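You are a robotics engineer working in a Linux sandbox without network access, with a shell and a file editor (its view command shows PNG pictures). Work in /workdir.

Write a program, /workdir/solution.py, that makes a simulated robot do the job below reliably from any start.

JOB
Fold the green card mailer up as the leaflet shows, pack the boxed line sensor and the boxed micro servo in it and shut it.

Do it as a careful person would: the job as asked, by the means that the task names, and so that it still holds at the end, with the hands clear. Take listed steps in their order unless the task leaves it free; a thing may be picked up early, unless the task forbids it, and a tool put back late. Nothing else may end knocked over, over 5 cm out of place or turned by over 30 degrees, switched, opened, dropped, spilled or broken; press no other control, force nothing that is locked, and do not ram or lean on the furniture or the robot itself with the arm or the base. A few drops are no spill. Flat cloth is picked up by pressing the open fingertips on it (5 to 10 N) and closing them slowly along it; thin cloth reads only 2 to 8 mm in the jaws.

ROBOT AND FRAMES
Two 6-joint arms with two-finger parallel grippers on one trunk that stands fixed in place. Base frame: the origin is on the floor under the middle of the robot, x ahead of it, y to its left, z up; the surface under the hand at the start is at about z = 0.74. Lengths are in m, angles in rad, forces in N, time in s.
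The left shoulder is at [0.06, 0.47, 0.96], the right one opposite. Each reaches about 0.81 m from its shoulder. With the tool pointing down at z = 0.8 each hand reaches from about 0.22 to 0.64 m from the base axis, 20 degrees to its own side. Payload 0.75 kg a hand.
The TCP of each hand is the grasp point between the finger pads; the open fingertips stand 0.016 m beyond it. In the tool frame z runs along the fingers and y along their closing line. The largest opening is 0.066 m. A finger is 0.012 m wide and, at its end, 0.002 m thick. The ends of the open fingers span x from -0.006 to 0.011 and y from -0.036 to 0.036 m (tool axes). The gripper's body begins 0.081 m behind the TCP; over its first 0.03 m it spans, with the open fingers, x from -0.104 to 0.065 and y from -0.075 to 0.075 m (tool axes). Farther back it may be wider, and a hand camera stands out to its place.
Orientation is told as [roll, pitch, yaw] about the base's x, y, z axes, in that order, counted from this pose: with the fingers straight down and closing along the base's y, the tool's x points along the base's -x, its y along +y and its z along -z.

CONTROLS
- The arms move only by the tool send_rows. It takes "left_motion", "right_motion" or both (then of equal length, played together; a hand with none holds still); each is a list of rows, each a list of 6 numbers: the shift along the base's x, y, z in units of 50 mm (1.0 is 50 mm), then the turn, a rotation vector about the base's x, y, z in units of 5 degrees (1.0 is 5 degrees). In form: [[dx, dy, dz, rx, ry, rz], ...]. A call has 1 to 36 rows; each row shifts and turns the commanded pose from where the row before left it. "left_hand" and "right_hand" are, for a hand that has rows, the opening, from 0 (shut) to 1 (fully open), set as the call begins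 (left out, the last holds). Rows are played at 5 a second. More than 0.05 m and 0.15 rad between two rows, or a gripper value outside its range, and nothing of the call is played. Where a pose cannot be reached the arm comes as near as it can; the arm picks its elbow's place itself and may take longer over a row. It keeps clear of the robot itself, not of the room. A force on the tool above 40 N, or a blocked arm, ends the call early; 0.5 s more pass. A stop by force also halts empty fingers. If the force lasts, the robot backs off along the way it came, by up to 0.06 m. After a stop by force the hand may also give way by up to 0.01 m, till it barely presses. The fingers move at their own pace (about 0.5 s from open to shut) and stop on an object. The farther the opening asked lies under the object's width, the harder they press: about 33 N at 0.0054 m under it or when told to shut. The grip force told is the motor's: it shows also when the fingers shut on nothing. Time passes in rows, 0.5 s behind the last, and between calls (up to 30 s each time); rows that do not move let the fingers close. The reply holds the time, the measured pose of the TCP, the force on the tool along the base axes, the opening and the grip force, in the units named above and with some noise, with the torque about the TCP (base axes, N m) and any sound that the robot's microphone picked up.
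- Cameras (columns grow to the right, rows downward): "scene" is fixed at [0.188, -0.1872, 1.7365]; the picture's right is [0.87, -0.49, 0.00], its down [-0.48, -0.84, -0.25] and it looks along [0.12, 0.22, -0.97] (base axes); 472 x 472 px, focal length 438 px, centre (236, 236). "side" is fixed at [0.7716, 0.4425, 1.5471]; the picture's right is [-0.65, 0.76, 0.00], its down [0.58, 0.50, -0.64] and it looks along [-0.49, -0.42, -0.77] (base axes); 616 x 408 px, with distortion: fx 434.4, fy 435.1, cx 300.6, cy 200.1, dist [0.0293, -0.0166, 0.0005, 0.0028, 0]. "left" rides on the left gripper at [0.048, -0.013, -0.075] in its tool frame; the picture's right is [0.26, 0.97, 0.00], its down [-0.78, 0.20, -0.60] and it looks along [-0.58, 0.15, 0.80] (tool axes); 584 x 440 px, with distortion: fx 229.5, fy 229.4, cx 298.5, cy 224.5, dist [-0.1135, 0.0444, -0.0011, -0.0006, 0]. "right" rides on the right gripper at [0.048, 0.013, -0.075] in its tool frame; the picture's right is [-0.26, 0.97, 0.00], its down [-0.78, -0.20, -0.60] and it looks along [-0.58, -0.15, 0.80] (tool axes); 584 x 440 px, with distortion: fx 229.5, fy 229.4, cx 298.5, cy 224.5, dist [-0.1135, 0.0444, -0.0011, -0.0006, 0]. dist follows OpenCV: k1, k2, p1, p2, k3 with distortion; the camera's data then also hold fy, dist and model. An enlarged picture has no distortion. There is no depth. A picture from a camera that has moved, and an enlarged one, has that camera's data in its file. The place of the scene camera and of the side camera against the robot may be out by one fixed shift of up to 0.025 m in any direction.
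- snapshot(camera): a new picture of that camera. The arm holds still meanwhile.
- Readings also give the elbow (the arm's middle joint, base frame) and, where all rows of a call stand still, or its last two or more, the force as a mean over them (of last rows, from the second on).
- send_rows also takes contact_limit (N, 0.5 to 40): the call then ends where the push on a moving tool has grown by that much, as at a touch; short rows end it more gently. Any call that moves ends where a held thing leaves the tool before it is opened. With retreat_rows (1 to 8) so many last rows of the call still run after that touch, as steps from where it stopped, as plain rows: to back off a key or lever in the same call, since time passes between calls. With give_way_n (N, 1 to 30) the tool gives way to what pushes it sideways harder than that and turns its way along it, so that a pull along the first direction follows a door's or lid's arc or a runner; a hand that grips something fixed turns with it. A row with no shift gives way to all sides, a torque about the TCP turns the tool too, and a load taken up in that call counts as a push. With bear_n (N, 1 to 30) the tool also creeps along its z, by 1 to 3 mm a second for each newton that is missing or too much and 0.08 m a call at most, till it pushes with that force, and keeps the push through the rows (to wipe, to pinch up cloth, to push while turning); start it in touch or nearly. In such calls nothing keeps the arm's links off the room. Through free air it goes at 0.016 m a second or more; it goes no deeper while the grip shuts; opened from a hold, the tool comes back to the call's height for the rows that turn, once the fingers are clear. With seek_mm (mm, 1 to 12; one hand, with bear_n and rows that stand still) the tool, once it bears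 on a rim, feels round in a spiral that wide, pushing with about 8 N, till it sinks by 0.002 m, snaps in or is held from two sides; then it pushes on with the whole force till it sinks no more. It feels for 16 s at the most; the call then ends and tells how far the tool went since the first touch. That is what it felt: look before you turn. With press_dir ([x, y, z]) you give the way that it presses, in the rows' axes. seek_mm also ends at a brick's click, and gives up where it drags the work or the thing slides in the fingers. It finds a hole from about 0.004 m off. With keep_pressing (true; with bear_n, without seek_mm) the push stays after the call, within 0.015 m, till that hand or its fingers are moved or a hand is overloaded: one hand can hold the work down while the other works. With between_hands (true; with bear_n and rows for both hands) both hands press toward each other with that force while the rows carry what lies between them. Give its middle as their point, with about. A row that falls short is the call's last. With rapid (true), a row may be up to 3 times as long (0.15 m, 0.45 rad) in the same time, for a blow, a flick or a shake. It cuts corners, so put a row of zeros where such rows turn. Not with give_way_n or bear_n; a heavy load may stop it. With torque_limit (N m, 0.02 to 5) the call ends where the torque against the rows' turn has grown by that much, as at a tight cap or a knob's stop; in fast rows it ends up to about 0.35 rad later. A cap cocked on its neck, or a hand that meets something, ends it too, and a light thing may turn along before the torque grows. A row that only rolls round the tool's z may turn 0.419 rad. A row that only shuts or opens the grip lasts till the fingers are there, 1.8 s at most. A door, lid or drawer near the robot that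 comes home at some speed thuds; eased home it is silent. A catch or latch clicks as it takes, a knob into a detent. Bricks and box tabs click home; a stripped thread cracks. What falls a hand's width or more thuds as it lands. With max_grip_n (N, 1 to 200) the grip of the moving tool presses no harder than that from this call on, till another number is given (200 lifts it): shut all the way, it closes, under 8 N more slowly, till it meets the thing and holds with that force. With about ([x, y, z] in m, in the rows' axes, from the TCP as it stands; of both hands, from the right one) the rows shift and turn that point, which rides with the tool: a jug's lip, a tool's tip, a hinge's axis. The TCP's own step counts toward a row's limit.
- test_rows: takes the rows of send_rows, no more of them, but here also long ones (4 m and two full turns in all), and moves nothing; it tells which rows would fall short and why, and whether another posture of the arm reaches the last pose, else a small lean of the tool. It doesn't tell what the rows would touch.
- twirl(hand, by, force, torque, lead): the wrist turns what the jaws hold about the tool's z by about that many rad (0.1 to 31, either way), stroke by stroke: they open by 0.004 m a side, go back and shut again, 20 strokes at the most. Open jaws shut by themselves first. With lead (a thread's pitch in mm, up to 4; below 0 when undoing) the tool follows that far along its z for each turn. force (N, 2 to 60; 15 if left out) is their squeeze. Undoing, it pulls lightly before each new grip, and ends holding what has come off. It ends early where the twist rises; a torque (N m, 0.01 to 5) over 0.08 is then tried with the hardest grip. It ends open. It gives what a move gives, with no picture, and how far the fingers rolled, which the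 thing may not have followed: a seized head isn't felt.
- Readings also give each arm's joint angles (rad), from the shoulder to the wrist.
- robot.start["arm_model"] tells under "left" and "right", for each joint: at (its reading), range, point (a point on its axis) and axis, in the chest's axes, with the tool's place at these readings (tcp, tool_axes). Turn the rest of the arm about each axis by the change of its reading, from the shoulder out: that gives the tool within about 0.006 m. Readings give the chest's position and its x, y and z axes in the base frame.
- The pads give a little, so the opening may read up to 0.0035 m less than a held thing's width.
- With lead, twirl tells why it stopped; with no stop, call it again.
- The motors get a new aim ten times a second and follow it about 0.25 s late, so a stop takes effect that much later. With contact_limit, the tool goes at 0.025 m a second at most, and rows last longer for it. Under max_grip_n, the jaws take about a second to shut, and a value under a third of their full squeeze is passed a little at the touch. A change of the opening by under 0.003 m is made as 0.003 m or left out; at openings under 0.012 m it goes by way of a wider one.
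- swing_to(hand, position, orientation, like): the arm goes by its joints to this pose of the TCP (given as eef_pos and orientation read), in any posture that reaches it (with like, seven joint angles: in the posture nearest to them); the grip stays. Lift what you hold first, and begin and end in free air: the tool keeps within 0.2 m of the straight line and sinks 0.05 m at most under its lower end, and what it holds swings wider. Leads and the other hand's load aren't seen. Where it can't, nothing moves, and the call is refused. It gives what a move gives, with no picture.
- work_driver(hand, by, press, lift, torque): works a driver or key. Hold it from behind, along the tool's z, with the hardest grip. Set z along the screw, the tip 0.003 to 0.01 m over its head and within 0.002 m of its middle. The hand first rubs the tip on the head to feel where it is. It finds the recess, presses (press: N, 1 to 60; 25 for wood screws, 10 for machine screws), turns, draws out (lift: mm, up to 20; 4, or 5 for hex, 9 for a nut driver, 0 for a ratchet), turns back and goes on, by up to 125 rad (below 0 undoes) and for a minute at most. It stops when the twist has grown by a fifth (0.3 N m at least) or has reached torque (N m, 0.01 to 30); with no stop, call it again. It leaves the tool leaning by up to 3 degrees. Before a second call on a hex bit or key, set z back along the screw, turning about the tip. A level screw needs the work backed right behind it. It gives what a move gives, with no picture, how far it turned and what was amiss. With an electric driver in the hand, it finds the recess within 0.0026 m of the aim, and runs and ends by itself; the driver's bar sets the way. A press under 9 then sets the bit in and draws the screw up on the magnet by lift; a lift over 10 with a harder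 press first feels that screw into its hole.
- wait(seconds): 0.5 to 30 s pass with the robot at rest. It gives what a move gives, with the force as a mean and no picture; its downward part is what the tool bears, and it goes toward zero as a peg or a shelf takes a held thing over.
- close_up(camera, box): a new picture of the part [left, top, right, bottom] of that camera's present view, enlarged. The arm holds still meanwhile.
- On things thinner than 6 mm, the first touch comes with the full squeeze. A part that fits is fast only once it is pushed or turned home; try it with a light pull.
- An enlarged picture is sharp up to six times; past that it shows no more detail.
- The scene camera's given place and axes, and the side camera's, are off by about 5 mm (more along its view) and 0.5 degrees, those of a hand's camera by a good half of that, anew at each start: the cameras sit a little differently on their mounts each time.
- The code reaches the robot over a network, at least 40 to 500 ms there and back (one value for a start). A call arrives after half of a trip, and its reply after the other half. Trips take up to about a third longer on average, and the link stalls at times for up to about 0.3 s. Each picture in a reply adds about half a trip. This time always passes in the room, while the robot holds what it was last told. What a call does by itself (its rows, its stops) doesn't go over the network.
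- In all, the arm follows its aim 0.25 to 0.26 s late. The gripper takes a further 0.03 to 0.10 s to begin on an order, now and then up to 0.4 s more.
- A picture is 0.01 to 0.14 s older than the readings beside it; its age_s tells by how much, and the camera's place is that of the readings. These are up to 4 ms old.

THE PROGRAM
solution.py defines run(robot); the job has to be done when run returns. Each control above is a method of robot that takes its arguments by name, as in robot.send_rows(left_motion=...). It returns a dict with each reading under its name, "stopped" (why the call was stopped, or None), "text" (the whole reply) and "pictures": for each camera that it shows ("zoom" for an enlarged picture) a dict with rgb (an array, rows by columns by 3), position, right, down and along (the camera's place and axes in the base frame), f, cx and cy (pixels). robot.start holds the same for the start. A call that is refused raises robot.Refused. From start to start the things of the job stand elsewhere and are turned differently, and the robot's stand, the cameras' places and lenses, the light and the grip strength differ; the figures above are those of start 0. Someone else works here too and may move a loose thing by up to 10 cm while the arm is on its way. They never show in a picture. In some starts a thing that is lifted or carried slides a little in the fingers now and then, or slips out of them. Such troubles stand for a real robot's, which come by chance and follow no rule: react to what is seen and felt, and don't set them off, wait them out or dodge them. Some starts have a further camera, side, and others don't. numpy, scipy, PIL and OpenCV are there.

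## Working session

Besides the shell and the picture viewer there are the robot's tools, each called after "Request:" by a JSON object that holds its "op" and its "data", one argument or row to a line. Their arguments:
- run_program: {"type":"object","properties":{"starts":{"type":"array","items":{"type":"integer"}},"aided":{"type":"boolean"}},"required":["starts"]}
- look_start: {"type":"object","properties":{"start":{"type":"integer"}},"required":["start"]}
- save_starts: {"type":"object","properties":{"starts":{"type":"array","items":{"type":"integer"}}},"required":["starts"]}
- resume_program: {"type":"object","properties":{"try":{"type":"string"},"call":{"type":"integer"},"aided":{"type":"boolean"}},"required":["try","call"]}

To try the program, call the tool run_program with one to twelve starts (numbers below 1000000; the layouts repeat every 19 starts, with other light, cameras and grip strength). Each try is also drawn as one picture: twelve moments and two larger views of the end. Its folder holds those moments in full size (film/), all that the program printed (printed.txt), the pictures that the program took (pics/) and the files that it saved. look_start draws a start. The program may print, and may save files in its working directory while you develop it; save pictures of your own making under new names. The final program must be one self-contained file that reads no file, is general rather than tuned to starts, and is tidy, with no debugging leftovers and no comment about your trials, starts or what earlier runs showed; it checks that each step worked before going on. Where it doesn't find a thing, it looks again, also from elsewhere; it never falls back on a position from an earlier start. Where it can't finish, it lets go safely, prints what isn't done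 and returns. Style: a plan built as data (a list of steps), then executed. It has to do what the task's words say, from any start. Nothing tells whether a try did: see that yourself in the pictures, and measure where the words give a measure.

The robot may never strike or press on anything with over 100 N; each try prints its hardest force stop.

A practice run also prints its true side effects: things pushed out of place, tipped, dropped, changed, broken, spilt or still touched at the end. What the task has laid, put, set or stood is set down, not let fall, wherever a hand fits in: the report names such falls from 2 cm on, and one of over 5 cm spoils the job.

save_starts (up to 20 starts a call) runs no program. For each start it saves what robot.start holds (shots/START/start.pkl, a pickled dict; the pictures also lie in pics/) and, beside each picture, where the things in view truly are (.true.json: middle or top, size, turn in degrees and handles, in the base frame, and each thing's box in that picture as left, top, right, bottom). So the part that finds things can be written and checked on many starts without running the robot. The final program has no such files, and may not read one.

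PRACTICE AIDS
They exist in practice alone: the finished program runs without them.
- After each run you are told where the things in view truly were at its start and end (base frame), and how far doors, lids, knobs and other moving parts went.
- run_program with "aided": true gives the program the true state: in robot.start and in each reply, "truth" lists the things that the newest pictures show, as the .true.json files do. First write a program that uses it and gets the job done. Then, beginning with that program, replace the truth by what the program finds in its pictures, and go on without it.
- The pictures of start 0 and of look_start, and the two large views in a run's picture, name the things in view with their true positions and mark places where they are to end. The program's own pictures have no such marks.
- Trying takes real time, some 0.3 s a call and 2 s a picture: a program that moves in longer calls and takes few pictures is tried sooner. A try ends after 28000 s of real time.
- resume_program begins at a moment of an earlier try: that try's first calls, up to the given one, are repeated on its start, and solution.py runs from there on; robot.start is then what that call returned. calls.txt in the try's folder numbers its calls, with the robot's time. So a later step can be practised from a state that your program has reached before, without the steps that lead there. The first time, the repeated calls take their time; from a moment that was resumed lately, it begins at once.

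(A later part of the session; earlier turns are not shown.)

```bash
cd /workdir; ls w; wc -l w/*.py solution.py
```

```text
D.pkl
arm.py
base.py
blank.png
cal.py
cal0.pkl
cal7.pkl
dry.py
e1.py
e10.py
e11.py
e12.py
e13.py
e14.py
e15.py
e16.py
e17.py
e18.py
e19.py
e2.py
e20.py
e21.py
e22.py
e23.py
e3.py
e4.py
e5.py
e6.py
e7.py
e8.py
e9.py
kin.py
leaf.png
lg.py
m.png
m1.png
m2.png
mk.sh
model.py
mont.py
p1.py
plan.py
q.py
rect.png
steps.py
t.py
t2.py
t3.py
t4.py
tail.py
vis.py
   157 w/arm.py
    77 w/base.py
    55 w/cal.py
    73 w/dry.py
    14 w/e1.py
    16 w/e10.py
    19 w/e11.py
    18 w/e12.py
     4 w/e13.py
     4 w/e14.py
     3 w/e15.py
     5 w/e16.py
     5 w/e17.py
     4 w/e18.py
     7 w/e19.py
    18 w/e2.py
     3 w/e20.py
     9 w/e21.py
     7 w/e22.py
     7 w/e23.py
    11 w/e3.py
    16 w/e4.py
    25 w/e5.py
    10 w/e6.py
    31 w/e7.py
    21 w/e8.py
    24 w/e9.py
    30 w/kin.py
     8 w/lg.py
    51 w/model.py
    10 w/mont.py
     8 w/p1.py
    52 w/plan.py
     3 w/q.py
   158 w/steps.py
    22 w/t.py
    13 w/t2.py
    25 w/t3.py
     7 w/t4.py
     3 w/tail.py
    54 w/vis.py
   483 solution.py
  1570 total
```

```bash
cd /workdir/w; cat steps.py; cat e23.py
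```

```text
FAKE=lambda d:'Fake' in str(d.robot)
U,V,Z=np.eye(3)
def wing_grasp(f,b,l,w,be=0,r=28):
    P,R=on_panel('Lwing',{'back':b,'lid':l,'Lwing':w},(180,81.85+r,0),rz(np.radians(-be))@frame((0,-1,0),(0,0,1)))
    H=np.array([-54,0,1.5]); Q=ry(np.radians(-f)); return H+Q@(P-H),Q@R
def sweep(fn,a,b,n=4): return [fn(*(np.array(a)+(np.array(b)-np.array(a))*t)) for t in np.linspace(0,1,n+1)[1:]]
def pin(u,v,R,F,z=5): return [((u,v,z),R),((u,v,z),R,(0,0,-F))]
def wing_lift(d):
    Rh=tool(-25,-22,(0,1,0)); Rl=tool(0,14,(0,1,0)); H=(177,81.85,1.5); e=(0,1,0); N=10
    land,load,arc=joystick(H,e,50.45,Rl,50,N)
    for a,n in((62,7),(75,4),(90,2),(102,0)):
        P,r=about(H,e,a,50.45-(10-n)*.6,1.2); arc.append(pad(P,tool(-(10-n),14,V),1,66.6,-n*r))
    d.go('to',0.2,L=[(land[0][0]+[0,0,80],Rl)],R=[((174,-45,80),Rh)],by_joints=True,grip={'right':0,'left':1},quiet=True)
    d.look('wing')
    d.go('to',0.1,L=[(land[0][0]+[0,0,8],Rl)],R=[((174,-45,18),Rh)],learn=True,rest=1,quiet=True)
    d.go('near',L=land[:1],R=[((174,-45,10),Rh)],learn=True,rest=1,quiet=True)
    d.zoom('scene',(170,70,0),0.12)
    d.go('land',0.03,L=land[1:],R=pin(174,-45,Rh,24),rest=1,quiet=True)
    d.go('load',0.02,L=load,R=[((174,-45,5),Rh,(0,N/2,-24))],rest=1,quiet=True)
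    d.go('arc',0.04,L=arc,R=[((174,-45,5),Rh,(0,N/2,-24))]*5+[((174,-45,5),Rh,(0,0,-20))],rest=1,fold={'Lwing':100})
    d.go('off',0.1,L=[pad((177,100,60),Rl,1,66.6),pad((177,130,70),Rl,1,66.6),((177,140,80),Rl)],R=[((174,-45,8),Rh),((174,-45,50),Rh)],quiet=True,fold={'Lwing':48})
    return 42 if FAKE(d) else min(44,d.ang.get('Llidwing',0))
def break_front(d,w):
    Rh=tool(0,-40,(-1,0,0)); g=wing_grasp
    def gt(f,b,l,w,be,N,T): P,R=g(f,b,l,w,be); r=unit([P[0]+54,0,P[2]]); return P,R,N*r+T*np.cross(r,V)
    d.go('turn',0.2,L=[(g(0,0,0,w,0,90)[0]+[0,0,20],g(0,0,0,w)[1])],R=[((-76,0,45),Rh)],by_joints=True,grip={'left':0.4},quiet=True)
    d.look('pinch')
    d.go('pre',0.15,L=[g(0,0,0,w,0,66)],R=[((-76,0,14),Rh)],learn=True,rest=1,quiet=True)
    d.go('in',0.06,L=[g(0,0,0,w)],R=pin(-76,0,Rh,22),rest=1)
    d.go('pinch',L=[g(0,0,0,w)],grip={'left':0},rest=3,quiet=True); print(d.rig.arm['left'].width)
    d.zoom('scene',(20,0,40),0.14); d.fold=None
    d.go('f25',0.1,L=sweep(gt,(0,0,0,w,0,0,0),(25,12,0,25,0,2,1)))
    d.go('f68',0.15,L=sweep(gt,(25,12,0,25,0,2,1),(70,10,0,15,0,3,1)),rest=2)
    d.go('f30',0.15,L=sweep(gt,(70,10,0,15,0,3,1),(30,8,0,25,0,0,0)))
    Rp=tool(-28,-14,-U)
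    d.go('f0',0.1,L=[g(30,8,0,25)]*2+sweep(g,(30,8,0,25),(0,8,0,30),3),R=[((-76,0,8),Rh),((-76,-15,50),Rh),((-50,-30,60),tool(-8,-8,-U)),((-18,-40,50),Rp),((-18,-40,14),Rp)],rest=1)
    d.fold={'front':30,'back':8,'Lwing':30}
def crank_back(d):
    Rp=tool(-28,-14,-U); g=wing_grasp; u,v=-18,-40
    def gt(b,w,be,N,T): P,R=g(0,b,0,w,be); r=unit([P[0]-54,0,P[2]]); return P,R,N*r+T*np.cross(r,V)
    d.look('crank')
    d.go('pin',0.05,R=pin(u,v,Rp,24),rest=1,quiet=True)
    d.go('b55',0.1,L=sweep(gt,(8,30,0,0,0),(28,25,4,3,1.5),2)+sweep(gt,(28,25,4,3,1.5),(55,18,10,3,1),3),fold={'back':55,'Lwing':18})
    d.go('b105',0.1,L=sweep(gt,(55,18,10,3,1),(110,10,24,2,1.2),5),rest=1,fold={'back':108,'Lwing':10})
    d.go('flat',0.1,L=sweep(gt,(110,10,24,2,1.2),(110,-20,24,2,1.2),3),rest=1,fold={'Lwing':-20},quiet=True)
    d.hold(3)
    d.go('ret',0.12,L=sweep(gt,(110,-20,24,2,1.2),(95,3,20,1,0.5),2)+sweep(gt,(95,3,20,1,0.5),(60,3,15,0,0)),fold={'back':60,'Lwing':3})
    d.go('rel',0.1,L=[g(0,60,0,3,15)],grip={'left':0.5},rest=2,quiet=True)
def behind(b,r,v,ga,de,tw=0):
    """Closed fingers on the outside of the back wall's plane."""
    P,e=about((54.1,v,1.5),U,b,r,3); n=np.cross(V,e); c,s=cs(ga); c2,s2=cs(de)
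    c3,s3=cs(b-tw); e=np.array([c3,0,s3]); n=np.cross(V,e)
    return P,frame(-(c2*(c*V+s*e)+s2*n),-n)
def push_back(d):
    Rp=tool(-28,-14,-U); Rs=tool(0,-33,-U); B=behind; g=wing_grasp
    d.go('out',0.15,L=[g(0,60,0,3,15,80),B(48,120,175,28,8,0)],R=[((-18,-40,10),Rp),((-18,-50,50),Rp),((-10,-170,60),tool(-5,-8,-U))],quiet=True,fold={'back':55})
    d.look('back')
    d.go('pin2',0.15,R=[((0,-182,40),Rs),((0,-182,14),Rs)],grip={'left':0,'right':1},L=[B(48,112,165,28,8,0)],rest=1,learn=True,quiet=True)
    d.go('over',0.1,L=[B(48,105,110,30,8,0),B(48,105,65,30,8,0)],R=pin(0,-182,Rs,16),rest=1)
    d.go('p100',0.1,L=sweep(B,(48,105,65,30,8,0),(105,110,50,35,20,15),5),fold={'back':100},quiet=True)
    d.go('p125',0.1,L=sweep(B,(105,110,50,35,20,15),(128,105,45,45,15,35),3),rest=1,fold={'back':124})
    press_back(d)
def press_back(d,top=152):
    B=behind; Rw=B(140,52,45,50,15,50)[1]
    def W(b,r,f=0): P,e=about((54.1,45,1.5),U,b,r,3.5); return P,Rw,f*np.array([-0.3,0,-1])
    d.go('slide',0.08,L=[W(131,80),W(135,52,2)],fold={'back':135},rest=1,quiet=True)
    d.go('p150',0.04,L=[W(142,52,6),W(top,52,14)],rest=2,fold={'back':top})
    d.zoom('side',(0,0,30),0.2)
    d.hold(5); d.hold(7)
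    d.go('ret',0.1,L=[W(138,52,2),W(128,75),B(112,105,50,38,20,20)]+sweep(B,(112,105,50,38,20,20),(76,105,55,25,12,0),3)+[B(76,105,170,25,12,0)],fold={'back':88,'Lbear':-30,'Rbear':-30})
def front_pad(a,r,v,du,dv,gap=50):
    P,e=about((-54,v,1.5),-U,a,r,1.5); R=tool(du,dv,U); return pad(P,R,-1,gap)
def push_front(d,a0=26,top=152):
    Rs=tool(0,-33,-U); v=-25; F=front_pad; R0_=tool(0,12,U)
    x=np.array([-54-59.4*cs(a0)[0]-8,v,12])
    d.go('to',0.2,L=[((-30,120,100),tool(0,20,U)),(pad(x,R0_,-1,50)[0]+[0,30,75],R0_)],R=[((0,-182,14),Rs)],grip={'left':50/66.6},by_joints=True,quiet=True)
    d.look('front')
    d.go('down',0.1,L=[pad(x+[0,0,40],R0_,-1,50),pad(x,R0_,-1,50)],R=pin(0,-182,Rs,18),rest=1,quiet=True)
    d.zoom('side',(-60,0,30),0.16)
    d.go('f90',0.05,L=[pad(x+[9,0,0],R0_,-1,50),pad((-95,v,26),R0_,-1,50),pad((-78,v,42),R0_,-1,50),F(90,50,v,-8,16)[:2]+(2.5*U,)],fold={'front':90})
    def G(a,du,f,k): P,R,_=F(a,50,v,du,16); return P,R,np.array([k,0,-f])
    d.go('f145',0.05,L=[G(110,-12,1,2.5),G(130,-16,2.5,2),G(142,-20,6,2),G(top,-20,14,4)],fold={'front':top},rest=2)
    d.hold(5); d.hold(7)
    d.go('ret',0.1,L=sweep(F,(150,50,v,-20,18),(80,52,v,-8,16))+[F(84,90,v,-8,16),((-60,0,110),T(-8,16,0))],R=pin(0,-182,Rs,18)[1:]*4+[((0,-182,8),Rs),((0,-182,40),Rs)],fold={'front':88,'Lfear':-30,'Rfear':-30},rest=1)
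def drag(d,goal,N=6):
    Rs=tool(0,-33,-U); Rl=tool(0,30,U); d.goal=np.array(goal,float)
    d.go('to',0.2,L=[((0,200,80),Rl)],R=[((0,-182,5),Rs,(0,0,-N))],grip={'left':50/66.6},by_joints=True,quiet=True)
    d.look('drag')
    d.go('to',0.1,L=[((0,182,14),Rl)],learn=True,rest=1,quiet=True)
    d.go('pin',0.05,L=pin(0,182,Rl,N),quiet=True)
    Q=rz(goal[2]-d.yaw); s=rz(-d.yaw)@np.r_[d.goal[:2]-d.M[:2],0]*1e3; F=0.4*N*unit(s)-N*Z
    d.go('drag',0.05,L=[(Q@(0,182,5)+s,Q@Rl,F)],R=[(Q@(0,-182,5)+s,Q@Rs,F)],rest=2)
    d.go('up',0.1,L=[((0,182,8),Rl),((0,170,80),Rl)],R=[((0,-182,8),Rs),((0,-182,14),Rs)],rest=1)
def ear_tip(name,wall,a,r,z,R,f=0):
    g=-1 if name[1]=='f' else 1
    P,Q=on_panel(name,{'front':wall,'back':wall,name:a},(g*(54+z),89.9+r,0),np.eye(3)); n=-Q[:,2]
    return P+n*(1.5+4.85*abs(n@R[:,0])+1.3*abs(n@R[:,1])),R,-f*n
def ears(d,top=150):
    Rp=T(-14,0,270); E=lambda n,a,du,f=0,w=88:ear_tip(n,w,a,38,13,T(du,np.interp(a,(-25,45),(54,48)) if n[1]=='b' else 48,30),f); Rf=T(-10,48,30)
    d.go('to',0.2,L=[((-30,190,90),T(-5,30,40)),((60,190,60),T(-15,48,30))],R=[((-30,-170,90),T(-10,-10,240)),((-12,-35,85),Rp)],grip={'left':0,'right':0.75},by_joints=True,quiet=True)
    d.look('ears')
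    d.go('down',0.12,L=[((112,165,22),T(-10,54,30))],R=[((-2,-35,14),Rp)],learn=True,rest=1,quiet=True)
    d.go('pin',0.05,R=pin(-2,-35,Rp,20),L=[E('Lbear',-62,-10)],quiet=True)
    for n,du in(('Lbear',(-12,-18,-25,-31,-31,-31,-31)),('Lfear',(-9,-12,-10,-6,-2,2,4))):
        if n=='Lfear': d.go('round',0.15,L=[((5,135,30),Rf),((-30,175,30),Rf),((-102,165,20),T(-4,48,30)),E(n,-52,-4)],quiet=True)
        d.zoom('side',(0,90*d.side,30),0.13)
        d.go('e145',0.06,L=[E(n,a,t,f,w) for (a,f,w),t in zip(((-25,.5,88),(10,.7,88),(45,.7,88),(75,.7,88),(100,.7,87),(125,.7,85),(top,.7,84)),du)],fold={n:top,'back':85,'front':85},rest=1)
        d.reach('fix','L',*E(n,top,du[-1],.7,84),n=1)
        d.hold(10)
        d.go('ret',0.08,L=[E(n,120,du[-2],0,84),E(n,98,du[-3],0,84),(E(n,98,du[-3])[0]+[0,32,0],E(n,98,du[-3])[1])],fold={n:88},rest=1)
    d.go('away',0.15,L=[((-10,175,70),Rf)],R=[((-2,-35,8),Rp),((-12,-35,85),Rp)],quiet=True)
def nudge(d):
    Rp=T(-14,0,270); Rf=T(-10,48,30); Rn=T(28,50,30)
    d.go('pin',0.1,R=[((-2,-35,14),Rp)]+pin(-2,-35,Rp,15),L=[((-50,170,50),Rf)],quiet=True)
    d.go('nf',0.12,L=[((-95,150,45),Rf),((-95,70,45),Rf),((-57,70,45),Rf)],rest=1,fold={'front':90})
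    d.go('nb',0.15,L=[((-80,80,45),Rf),((-70,160,60),Rf),((105,170,85),T(0,50,30)),((108,80,85),Rn)],quiet=True)
    d.go('nb',0.06,L=[((57,80,85),Rn)],rest=1,fold={'back':88})
    d.go('nb',0.15,L=[((85,90,85),Rn),((85,175,90),T(0,50,30))],quiet=True)
    d.go('away',0.15,L=[((0,190,90),T(0,30,0))],R=[((-2,-35,8),Rp),((-12,-35,85),Rp)])
def inner_grasp(o,s,du,N=0,r=34):
    P,R=on_panel('Linner',{'Louter':o,'Ltop':s/2,'Linner':s/2},(0,159.15+r,0),rz(np.radians(-du))@frame(-V,Z)); return P,R,N*unit(P-on_panel('Linner',{'Louter':o,'Ltop':s/2,'Linner':s/2},(0,159.15,0),R)[0])
def side_up(d,N=6,lift=15):
    Rp=T(-14,-17,270); Rl=T(0,14,270); v=-33; e=216.9
    K=lambda y,z,F=(0,0,0),R=Rl,g=66.6:pad((0,y,z),R,-1,g,F); P=lambda f,n=22:[((0,v,5),Rp,(0,f,-n))]
    d.go('to',0.2,L=[((-10,190,130),T(-5,10,270)),K(e+3,57)],R=[((-20,-150,120),T(-10,-10,270)),((-14,v,85),Rp)],by_joints=True,grip={'right':0,'left':1},quiet=True)
    d.look('side')
    d.go('to',0.1,L=[K(e+3,15)],R=[((0,v,18),Rp)],learn=True,rest=1,quiet=True)
    d.go('near',L=[K(e+3,7)],R=[((0,v,10),Rp)],learn=True,rest=1,quiet=True)
    d.zoom('side',(0,150*d.side,20),0.14)
    d.go('land',0.03,L=[K(e+3,0,(0,0,-4))],R=pin(0,v,Rp,22),rest=1,quiet=True)
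    d.go('load',0.02,L=[K(e,0,(0,-N,-2))],R=P(N/2),rest=1,quiet=True)
    d.go('mini',0.02,L=[K(e-1.5,lift,(0,-N,0))],rest=4)
    d.go('back',0.04,L=[K(e+6,lift),K(e+5,5),K(e+3,0,(0,0,-3))],R=P(0),rest=1)
    d.go('in',0.02,L=[K(e-2,0,(0,-2.5,-1))],rest=1)
    def A(a,r,n,f,du=0,dv=14,g=66.6):
        X,t=about((0,93.3,1.5),V,a,r,1.5); return pad(X,T(du,dv,270),-1,g,-n*t+f*np.cross(U,t))
    d.go('a15',0.04,L=[A(5,121,2.5,1),A(15,120,2.5,1.3)],rest=1,fold={'Louter':17})
    d.go('a35',0.04,L=[A(25,119,2,1.3),A(35,118,1,1)],rest=1,fold={'Louter':37})
    d.go('a90',0.1,L=[A(50,112,0,.5,-4),A(65,104,0,.5,-8,16),A(80,95,0,1,-12,20,60),A(90,90,0,1.5,-12,24,50)],grip={'left':50/66.6},rest=1,fold={'Louter':90})
    def B(a,f): X,t=about((0,93.3,60.5),V,90+a,29,1.5); return pad(X,T(-12,24,270),-1,50,f*np.cross(U,t))
    d.go('t25',0.04,L=[B(10,3),B(25,5)],R=P(3),rest=1,fold={'Ltop':25})
    d.go('t55',0.04,L=[B(40,4),B(55,3)],R=P(1),rest=1,fold={'Ltop':55})
    d.go('rel',0.12,L=[B(20,0),A(80,105,0,0,-12,20,50),A(62,135,0,0,-12,18,50),pad((-3,165,135),T(-14,18,270),1,48)],R=P(0,16),grip={'left':48/66.6},rest=1,fold={'Louter':45,'Ltop':25})
def side_roll(d):
    K=lambda v,z,dv,g=48:pad((-3,v,z),T(-14,dv,270),1,g)
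    d.look('roll')
    d.go('to',0.15,L=[K(178,120,18),K(178,90,19)],rest=1,learn=True,quiet=True)
    d.go('c1',0.07,L=[K(143,90,22),K(108,96,20),K(77,90,16)],rest=1,fold={'Louter':88,'Ltop':40,'Linner':5})
    d.go('c2',0.05,L=[K(60,80,12),K(52,64,6)],rest=1,fold={'Louter':90,'Ltop':85,'Linner':5})
    Rp=T(-14,-17,270); d.go('unpin',0.12,R=[((0,-33,8),Rp),((-12,-42,80),Rp),((-15,-90,90),Rp)],quiet=True)
    d.go('c3',0.05,L=[K(52,46,2)],rest=1,fold={'Louter':90,'Ltop':90,'Linner':25})
    d.go('c4',0.05,L=[K(58,28,0,38)],grip={'left':38/66.6},rest=1,fold={'Louter':90,'Ltop':90,'Linner':50})
    d.zoom('side',(0,80*d.side,30),0.12); f=d.fold; d.fold=None
    for g in(28,17,0):
        c=max(g,9.9)/2; d.go(f'sq{g}',0.05,L=[((-3,96-c-(1 if g==0 else 0),28),T(-14,0,270))],grip={'left':g/66.6},rest=2); print(d.hand('L').width)
    d.hold(2); d.look('shut')
    d.go('open',0.05,L=[((-3,90,28),T(-14,0,270))],grip={'left':0.45},rest=2)
    d.go('up',0.1,L=[((-15,90,90),T(-14,0,270))],rest=1); d.fold=f; d.go('up',0.1,L=[((-15,130,110),T(-14,0,270))],fold={'Linner':90},quiet=True)
def main(robot):
    d=Dev(robot,run='037_start7'); d.fold={'front':90,'back':88,'Lwing':5,'Lfear':-20,'Rfear':-20,'Lbear':-33,'Rbear':-33}
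    ears(d); d.side=-1; ears(d)
    if min(d.ang['front'],d.ang['back'])<85: nudge(d)
    side_up(d); side_roll(d)
    d.side=1; side_up(d); side_roll(d)
    d.go('park',0.2,L=[((-40,300,200),T(0,0,300))],R=[((-40,-300,200),T(0,0,240))],by_joints=True); d.look('end')
```

```bash
cd /workdir/w; cat base.py kin.py model.py; cat mk.sh tail.py
```

```text
import numpy as np, json, cv2, time
from scipy.spatial.transform import Rotation as Rot
R0=np.diag([-1.,1,-1])
def rot_of(rpy): return Rot.from_euler('xyz',rpy).as_matrix()@R0
def rpy_of(R): return Rot.from_matrix(R@R0).as_euler('xyz')
def rv(v): return Rot.from_rotvec(v).as_matrix()
def unit(v): v=np.asarray(v,float); return v/np.linalg.norm(v)
def frame(z,y):
    z=unit(z); y=np.asarray(y,float); y=unit(y-z*(y@z)); return np.column_stack([np.cross(y,z),y,z])
def f3(v,n=1): return '['+' '.join(f'{x:.{n}f}' for x in np.ravel(v))+']'
class Bot:
    def __init__(s,robot):
        s.r=robot; s.last=robot.start
        s.cmd={h:s.pose(h) for h in('left','right')}
    def pose(s,h): return np.array(s.last[h+'_eef_pos']),rot_of(s.last[h+'_orientation'])
    def move(s,speed=0.02,turn=0.1,settle=0,**kw):
        paths={h:kw.pop(h) for h in('left','right') if h in kw}
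        rows={h:[] for h in paths}
        for k in range(max(len(p) for p in paths.values())):
            seg={}
            for h,p in paths.items():
                P,R=p[min(k,len(p)-1)]
                seg[h]=(np.array(P)-s.cmd[h][0],Rot.from_matrix(R@s.cmd[h][1].T).as_rotvec()); s.cmd[h]=(np.array(P,float),R)
            n=int(max(1,np.ceil(max(max(np.linalg.norm(d)/speed,np.linalg.norm(w)/turn) for d,w in seg.values()))))
            for h,(d,w) in seg.items(): rows[h]+=[list(d/n/0.05)+list(w/n/np.radians(5))]*n
        for h in rows: rows[h]+=[[0]*6]*settle
        N=len(rows[h])
        for i in range(0,N,36):
            s.last=s.r.send_rows(**{h+'_motion':rows[h][i:i+36] for h in rows},**kw)
            if s.last['stopped']:
                print('STOPPED',s.last['stopped'])
                for h in rows: s.cmd[h]=s.pose(h)
                break
        with open('log.jsonl','a') as f:
            f.write(json.dumps({'cmd':{h:[s.cmd[h][0].tolist(),s.cmd[h][1].tolist()] for h in s.cmd},'r':{k:v for k,v in s.last.items() if k not in('pictures',)}})+'\n')
        return s.last
    def show(s,h,tag=''):
        p,R=s.pose(h); c,Rc=s.cmd[h]
        print(tag,h,'t',s.last['time_s'],'pos',f3(p*1e3),'err',f3((p-c)*1e3),'rerr',f3(np.degrees(Rot.from_matrix(R@Rc.T).as_rotvec())),'F',s.last[h+'_wrist_force'],'w',s.last[h+'_grip_width'])
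def project(c,P):
    d=np.atleast_2d(P)-c['position']; z=d@c['along']; x=d@c['right']/z; y=d@c['down']/z
    if 'dist' in c:
        k1,k2,p1,p2,k3=c['dist']; r2=x*x+y*y; g=1+k1*r2+k2*r2*r2
        x,y=x*g+2*p1*x*y+p2*(r2+2*x*x),y*g+p1*(r2+2*y*y)+2*p2*x*y
    return np.column_stack([c['cx']+c['f']*x,c['cy']+c.get('fy',c['f'])*y])
def zoom(robot,cam,P,size):
    c=robot.start['pictures'][cam]; u,v=project(c,P)[0]; H,W=c['rgb'].shape[:2]
    r=size/2*c['f']/((np.array(P)-c['position'])@c['along']); rx=r*W/H
    u=np.clip(u,rx,W-rx); v=np.clip(v,r,H-r)
    return robot.close_up(camera=cam,box=[int(u-rx),int(v-r),int(u+rx),int(v+r)])
STD=('stops so','time_s','left_','right_','left joints','right joints','chest','taken')
def extra(r): return [l for l in r['text'].split('\n') if not l.startswith(STD)]
SH={'left':np.array([0.06,0.47,0.96]),'right':np.array([0.06,-0.47,0.96])}
def lean(az,tilt,y):
    az,tilt=np.radians([az,tilt]); return frame((np.sin(tilt)*np.cos(az),np.sin(tilt)*np.sin(az),-np.cos(tilt)),y)
def tip(P,R): return (np.array(P,float)-0.016*R[:,2],R)
def short(n):
    return n.replace('green card mailer','').replace('right','R').replace('left','L').replace(' wall','').replace(' ','')
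def angles(r): return {short(t['name']):t['now'] for t in r.get('truth',[]) if 'now' in t}
def state(r):
    o=''
    for t in r.get('truth',[]):
        if t['name']=='green card mailer': o=f"M{f3(np.array(t['centre'])*1e3,0)}{t['yaw']:.0f}/{t['tilt']} "
    return o+' '.join(f'{k}={v:.0f}' for k,v in sorted(angles(r).items()) if abs(v)>0.6)

def mk(b):
    def mv(tag,**k):
        r=b.move(**k); o=tag
        for h in('left','right'):
            if h in k:
                p,R=b.pose(h); c,Rc=b.cmd[h]; t=p+0.016*R[:,2]
                o+=f" {h[0]}tip{f3(t*1e3)} e{f3((t-c-0.016*Rc[:,2])*1e3,0)} F{f3(r[h+'_wrist_force'],0)}"
        print(o,state(r),*extra(r)); return r
    return mv
def load(f):
    c=json.load(open(f[:-4]+'.json')); c={k:(np.array(v) if isinstance(v,list) else v) for k,v in c.items()}
    c['rgb']=cv2.imread(f)[:,:,::-1].copy(); return c
L1=np.hypot(0.3,0.05955); A1=np.arctan2(0.05955,0.3); L2=0.3; L3=0.1997
def ry(a): c,s=np.cos(a),np.sin(a); return np.array([[c,0,s],[0,1,0],[-s,0,c]])
def rz(a): c,s=np.cos(a),np.sin(a); return np.array([[c,-s,0],[s,c,0],[0,0,1]])
def rx(a): c,s=np.cos(a),np.sin(a); return np.array([[1,0,0],[0,c,-s],[0,s,c]])
E=np.array([[0,0,1.],[0,1,0],[-1,0,0]])
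def fk(h,q):
    """q = six joints. Returns tcp, R, elbow, wrist."""
    g=1 if h=='right' else -1
    A=rz(g*q[0])@ry(q[1]); el=SH[h]+A@[0.05955,0,0.3]
    B=A@ry(q[2]-np.pi/2+0.0); wr=el+B@[L2,0,0]
    C=B@rx(g*q[3])@ry(q[4])@rx(g*q[5]); R=C@E
    return wr+L3*R[:,2],R,el,wr
def ik(h,p,R,flip=False):
    g=1 if h=='right' else -1
    w=np.array(p)-L3*R[:,2]-SH[h]; az=np.arctan2(w[1],w[0]); r=np.hypot(w[0],w[1]); d=np.hypot(r,w[2])
    if d>L1+L2: return None
    e=np.arctan2(w[2],r)+np.arccos((L1*L1+d*d-L2*L2)/(2*L1*d)); q1=np.pi/2-e-A1
    slope=np.arctan2(L1*np.sin(e)-w[2],r-L1*np.cos(e)); q2=slope-q1+np.pi/2
    M=(rz(az)@ry(slope)).T@R@E.T
    s=-1 if flip else 1
    b=s*np.arccos(np.clip(M[0,0],-1,1)); a=np.arctan2(s*M[1,0],-s*M[2,0]); c=np.arctan2(s*M[0,1],s*M[0,2])
    return np.array([g*az,q1,q2,g*a,b,g*c])
TIP=np.array([0.0036,0,0.0156])
def jac(h,q):
    """Jacobian of the fingertip."""
    p,R=fk(h,q)[:2]; p=p+R@TIP; J=np.zeros((6,6))
    for j in range(6):
        d=np.zeros(6); d[j]=1e-6; p2,R2=fk(h,q+d)[:2]; D=R2@R.T
        J[:3,j]=(p2+R2@TIP-p)/1e-6; J[3:,j]=np.array([D[2,1],D[0,2],D[1,0]])/1e-6
    return J
CARD=0.003
def _mirror(pts): return [(u,-v) for u,v in pts]
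def _panels():
    """name -> (parent, hinge point, hinge axis, outline); flat blank, mm, u towards the lid, v to the left."""
    def both(half): return half+_mirror(half)[::-1]
    notch=[(-113.4+11*np.cos(a),11.2*np.sin(a)) for a in np.radians([15,45,70,90])]
    P={'base':(None,(0,0),(1,0),both([(-54,93.3),(54.1,93.3)])),
       'front':('base',(-54,0),(0,1),both(notch+[(-113.4,91.2),(-54,91.2)])),
       'back':('base',(54.1,0),(0,-1),both([(54.1,91.2),(114.3,91.2)])),
       'lid':('back',(113,0),(0,-1),both([(113,83.3),(218.8,83.3)])),
       'tuck':('lid',(217.4,0),(0,-1),both([(217.4,77.7),(249,77.7),(257.2,76),(264.8,70.9),(269.2,64.1),(270.9,55.8)]))}
    ear=[(57.6,89.9),(57.6,135.8),(61.8,140.3),(95.5,140.2),(109.8,115),(111.2,89.9)]
    side={'outer':('base',93.3,[(-55.6,93.3),(-55.6,153.8),(55.6,153.8),(55.6,93.3)]),
          'top':('outer',152.3,[(-51.5,152.3),(-51.5,159.2),(51.5,159.2),(51.5,152.3)]),
          'inner':('top',159.15,[(-51.4,159.2),(-48.4,216.9),(-40,216.9),(-16,216.9),(16,216.9),(40,216.9),(48.4,216.9),(51.4,159.2)]),
          'fear':('front',89.9,[(-u,v) for u,v in ear]),'bear':('back',89.9,ear),
          'wing':('lid',81.85,[(116.5,81.85),(117.7,90.7),(121.6,99.2),(128,107.6),(137,116.3),(149,125.1),(160.8,132.3),(193.5,132.3),(212.2,81.85)])}
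    for s,g in(('L',1),('R',-1)):
        for n,(par,v,pts) in side.items():
            P[s+n]=(s+par if par in side else par,(0,g*v),(g,0),pts if g>0 else _mirror(pts))
    return {n:(par,np.array([*p,0])*1e-3,np.array([*a,0.]),np.array([(u,v,0) for u,v in pts])*1e-3) for n,(par,p,a,pts) in P.items()}
PANELS=_panels()
def place_panels(pose,fold):
    """pose = (x, y, z of the card's mid-plane, yaw); fold = {panel: degrees}. -> {panel: (R, t)}"""
    out={'base':(rz(pose[3]),np.array(pose[:3],float))}
    for n,(par,p,a,_) in PANELS.items():
        if par:
            R,t=out[par]; H=rv(a*np.radians(fold.get(n,0))); out[n]=(R@H,t+R@(p-H@p))
    return out
def inside(poly,pts):
    x,y=pts[:,0:1],pts[:,1:2]; a=poly; b=np.roll(poly,-1,0)
    with np.errstate(divide='ignore',invalid='ignore'):
        hit=((a[:,1]>y)!=(b[:,1]>y))&(x<a[:,0]+(y-a[:,1])*(b[:,0]-a[:,0])/(b[:,1]-a[:,1]))
    return hit.sum(1)%2==1
def _rim(step=0.004):
    rows=[]
    for n,(_,_,_,poly) in PANELS.items():
        for a,b in zip(poly,np.roll(poly,-1,0)):
            L=np.linalg.norm(b-a); t=(b-a)/L; o=np.array([t[1],-t[0],0])
            if inside(poly,((a+b)/2+3e-4*o)[None])[0]: o=-o
            k=max(1,int((L-0.002)/step))
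            for s in (np.arange(k)+0.5)/k:
                p=a+(b-a)*s
                if n[1:]=='inner' and abs(p[1])>0.216 and 0.015<abs(p[0])<0.041: continue
                rows.append((n,p,t,o))
    names=np.array([r[0] for r in rows]); P,T,O=(np.array([r[i] for r in rows]) for i in(1,2,3))
    free=np.ones(len(P),bool)
    for d in(0.001,0.004,0.007):
        for n in PANELS: free&=~inside(PANELS[n][3],P+d*O)
    return names,P,T,O,free
RIM=_rim()
#!/bin/bash
# usage: w/mk.sh eN [run call]
cd /workdir; cat w/base.py w/kin.py w/model.py w/arm.py w/steps.py w/$1.py w/tail.py > solution.py; shift; python3 w/dry.py solution.py "$@"
def run(robot):
    try: main(robot)
    except Halt: print('HALT')
```

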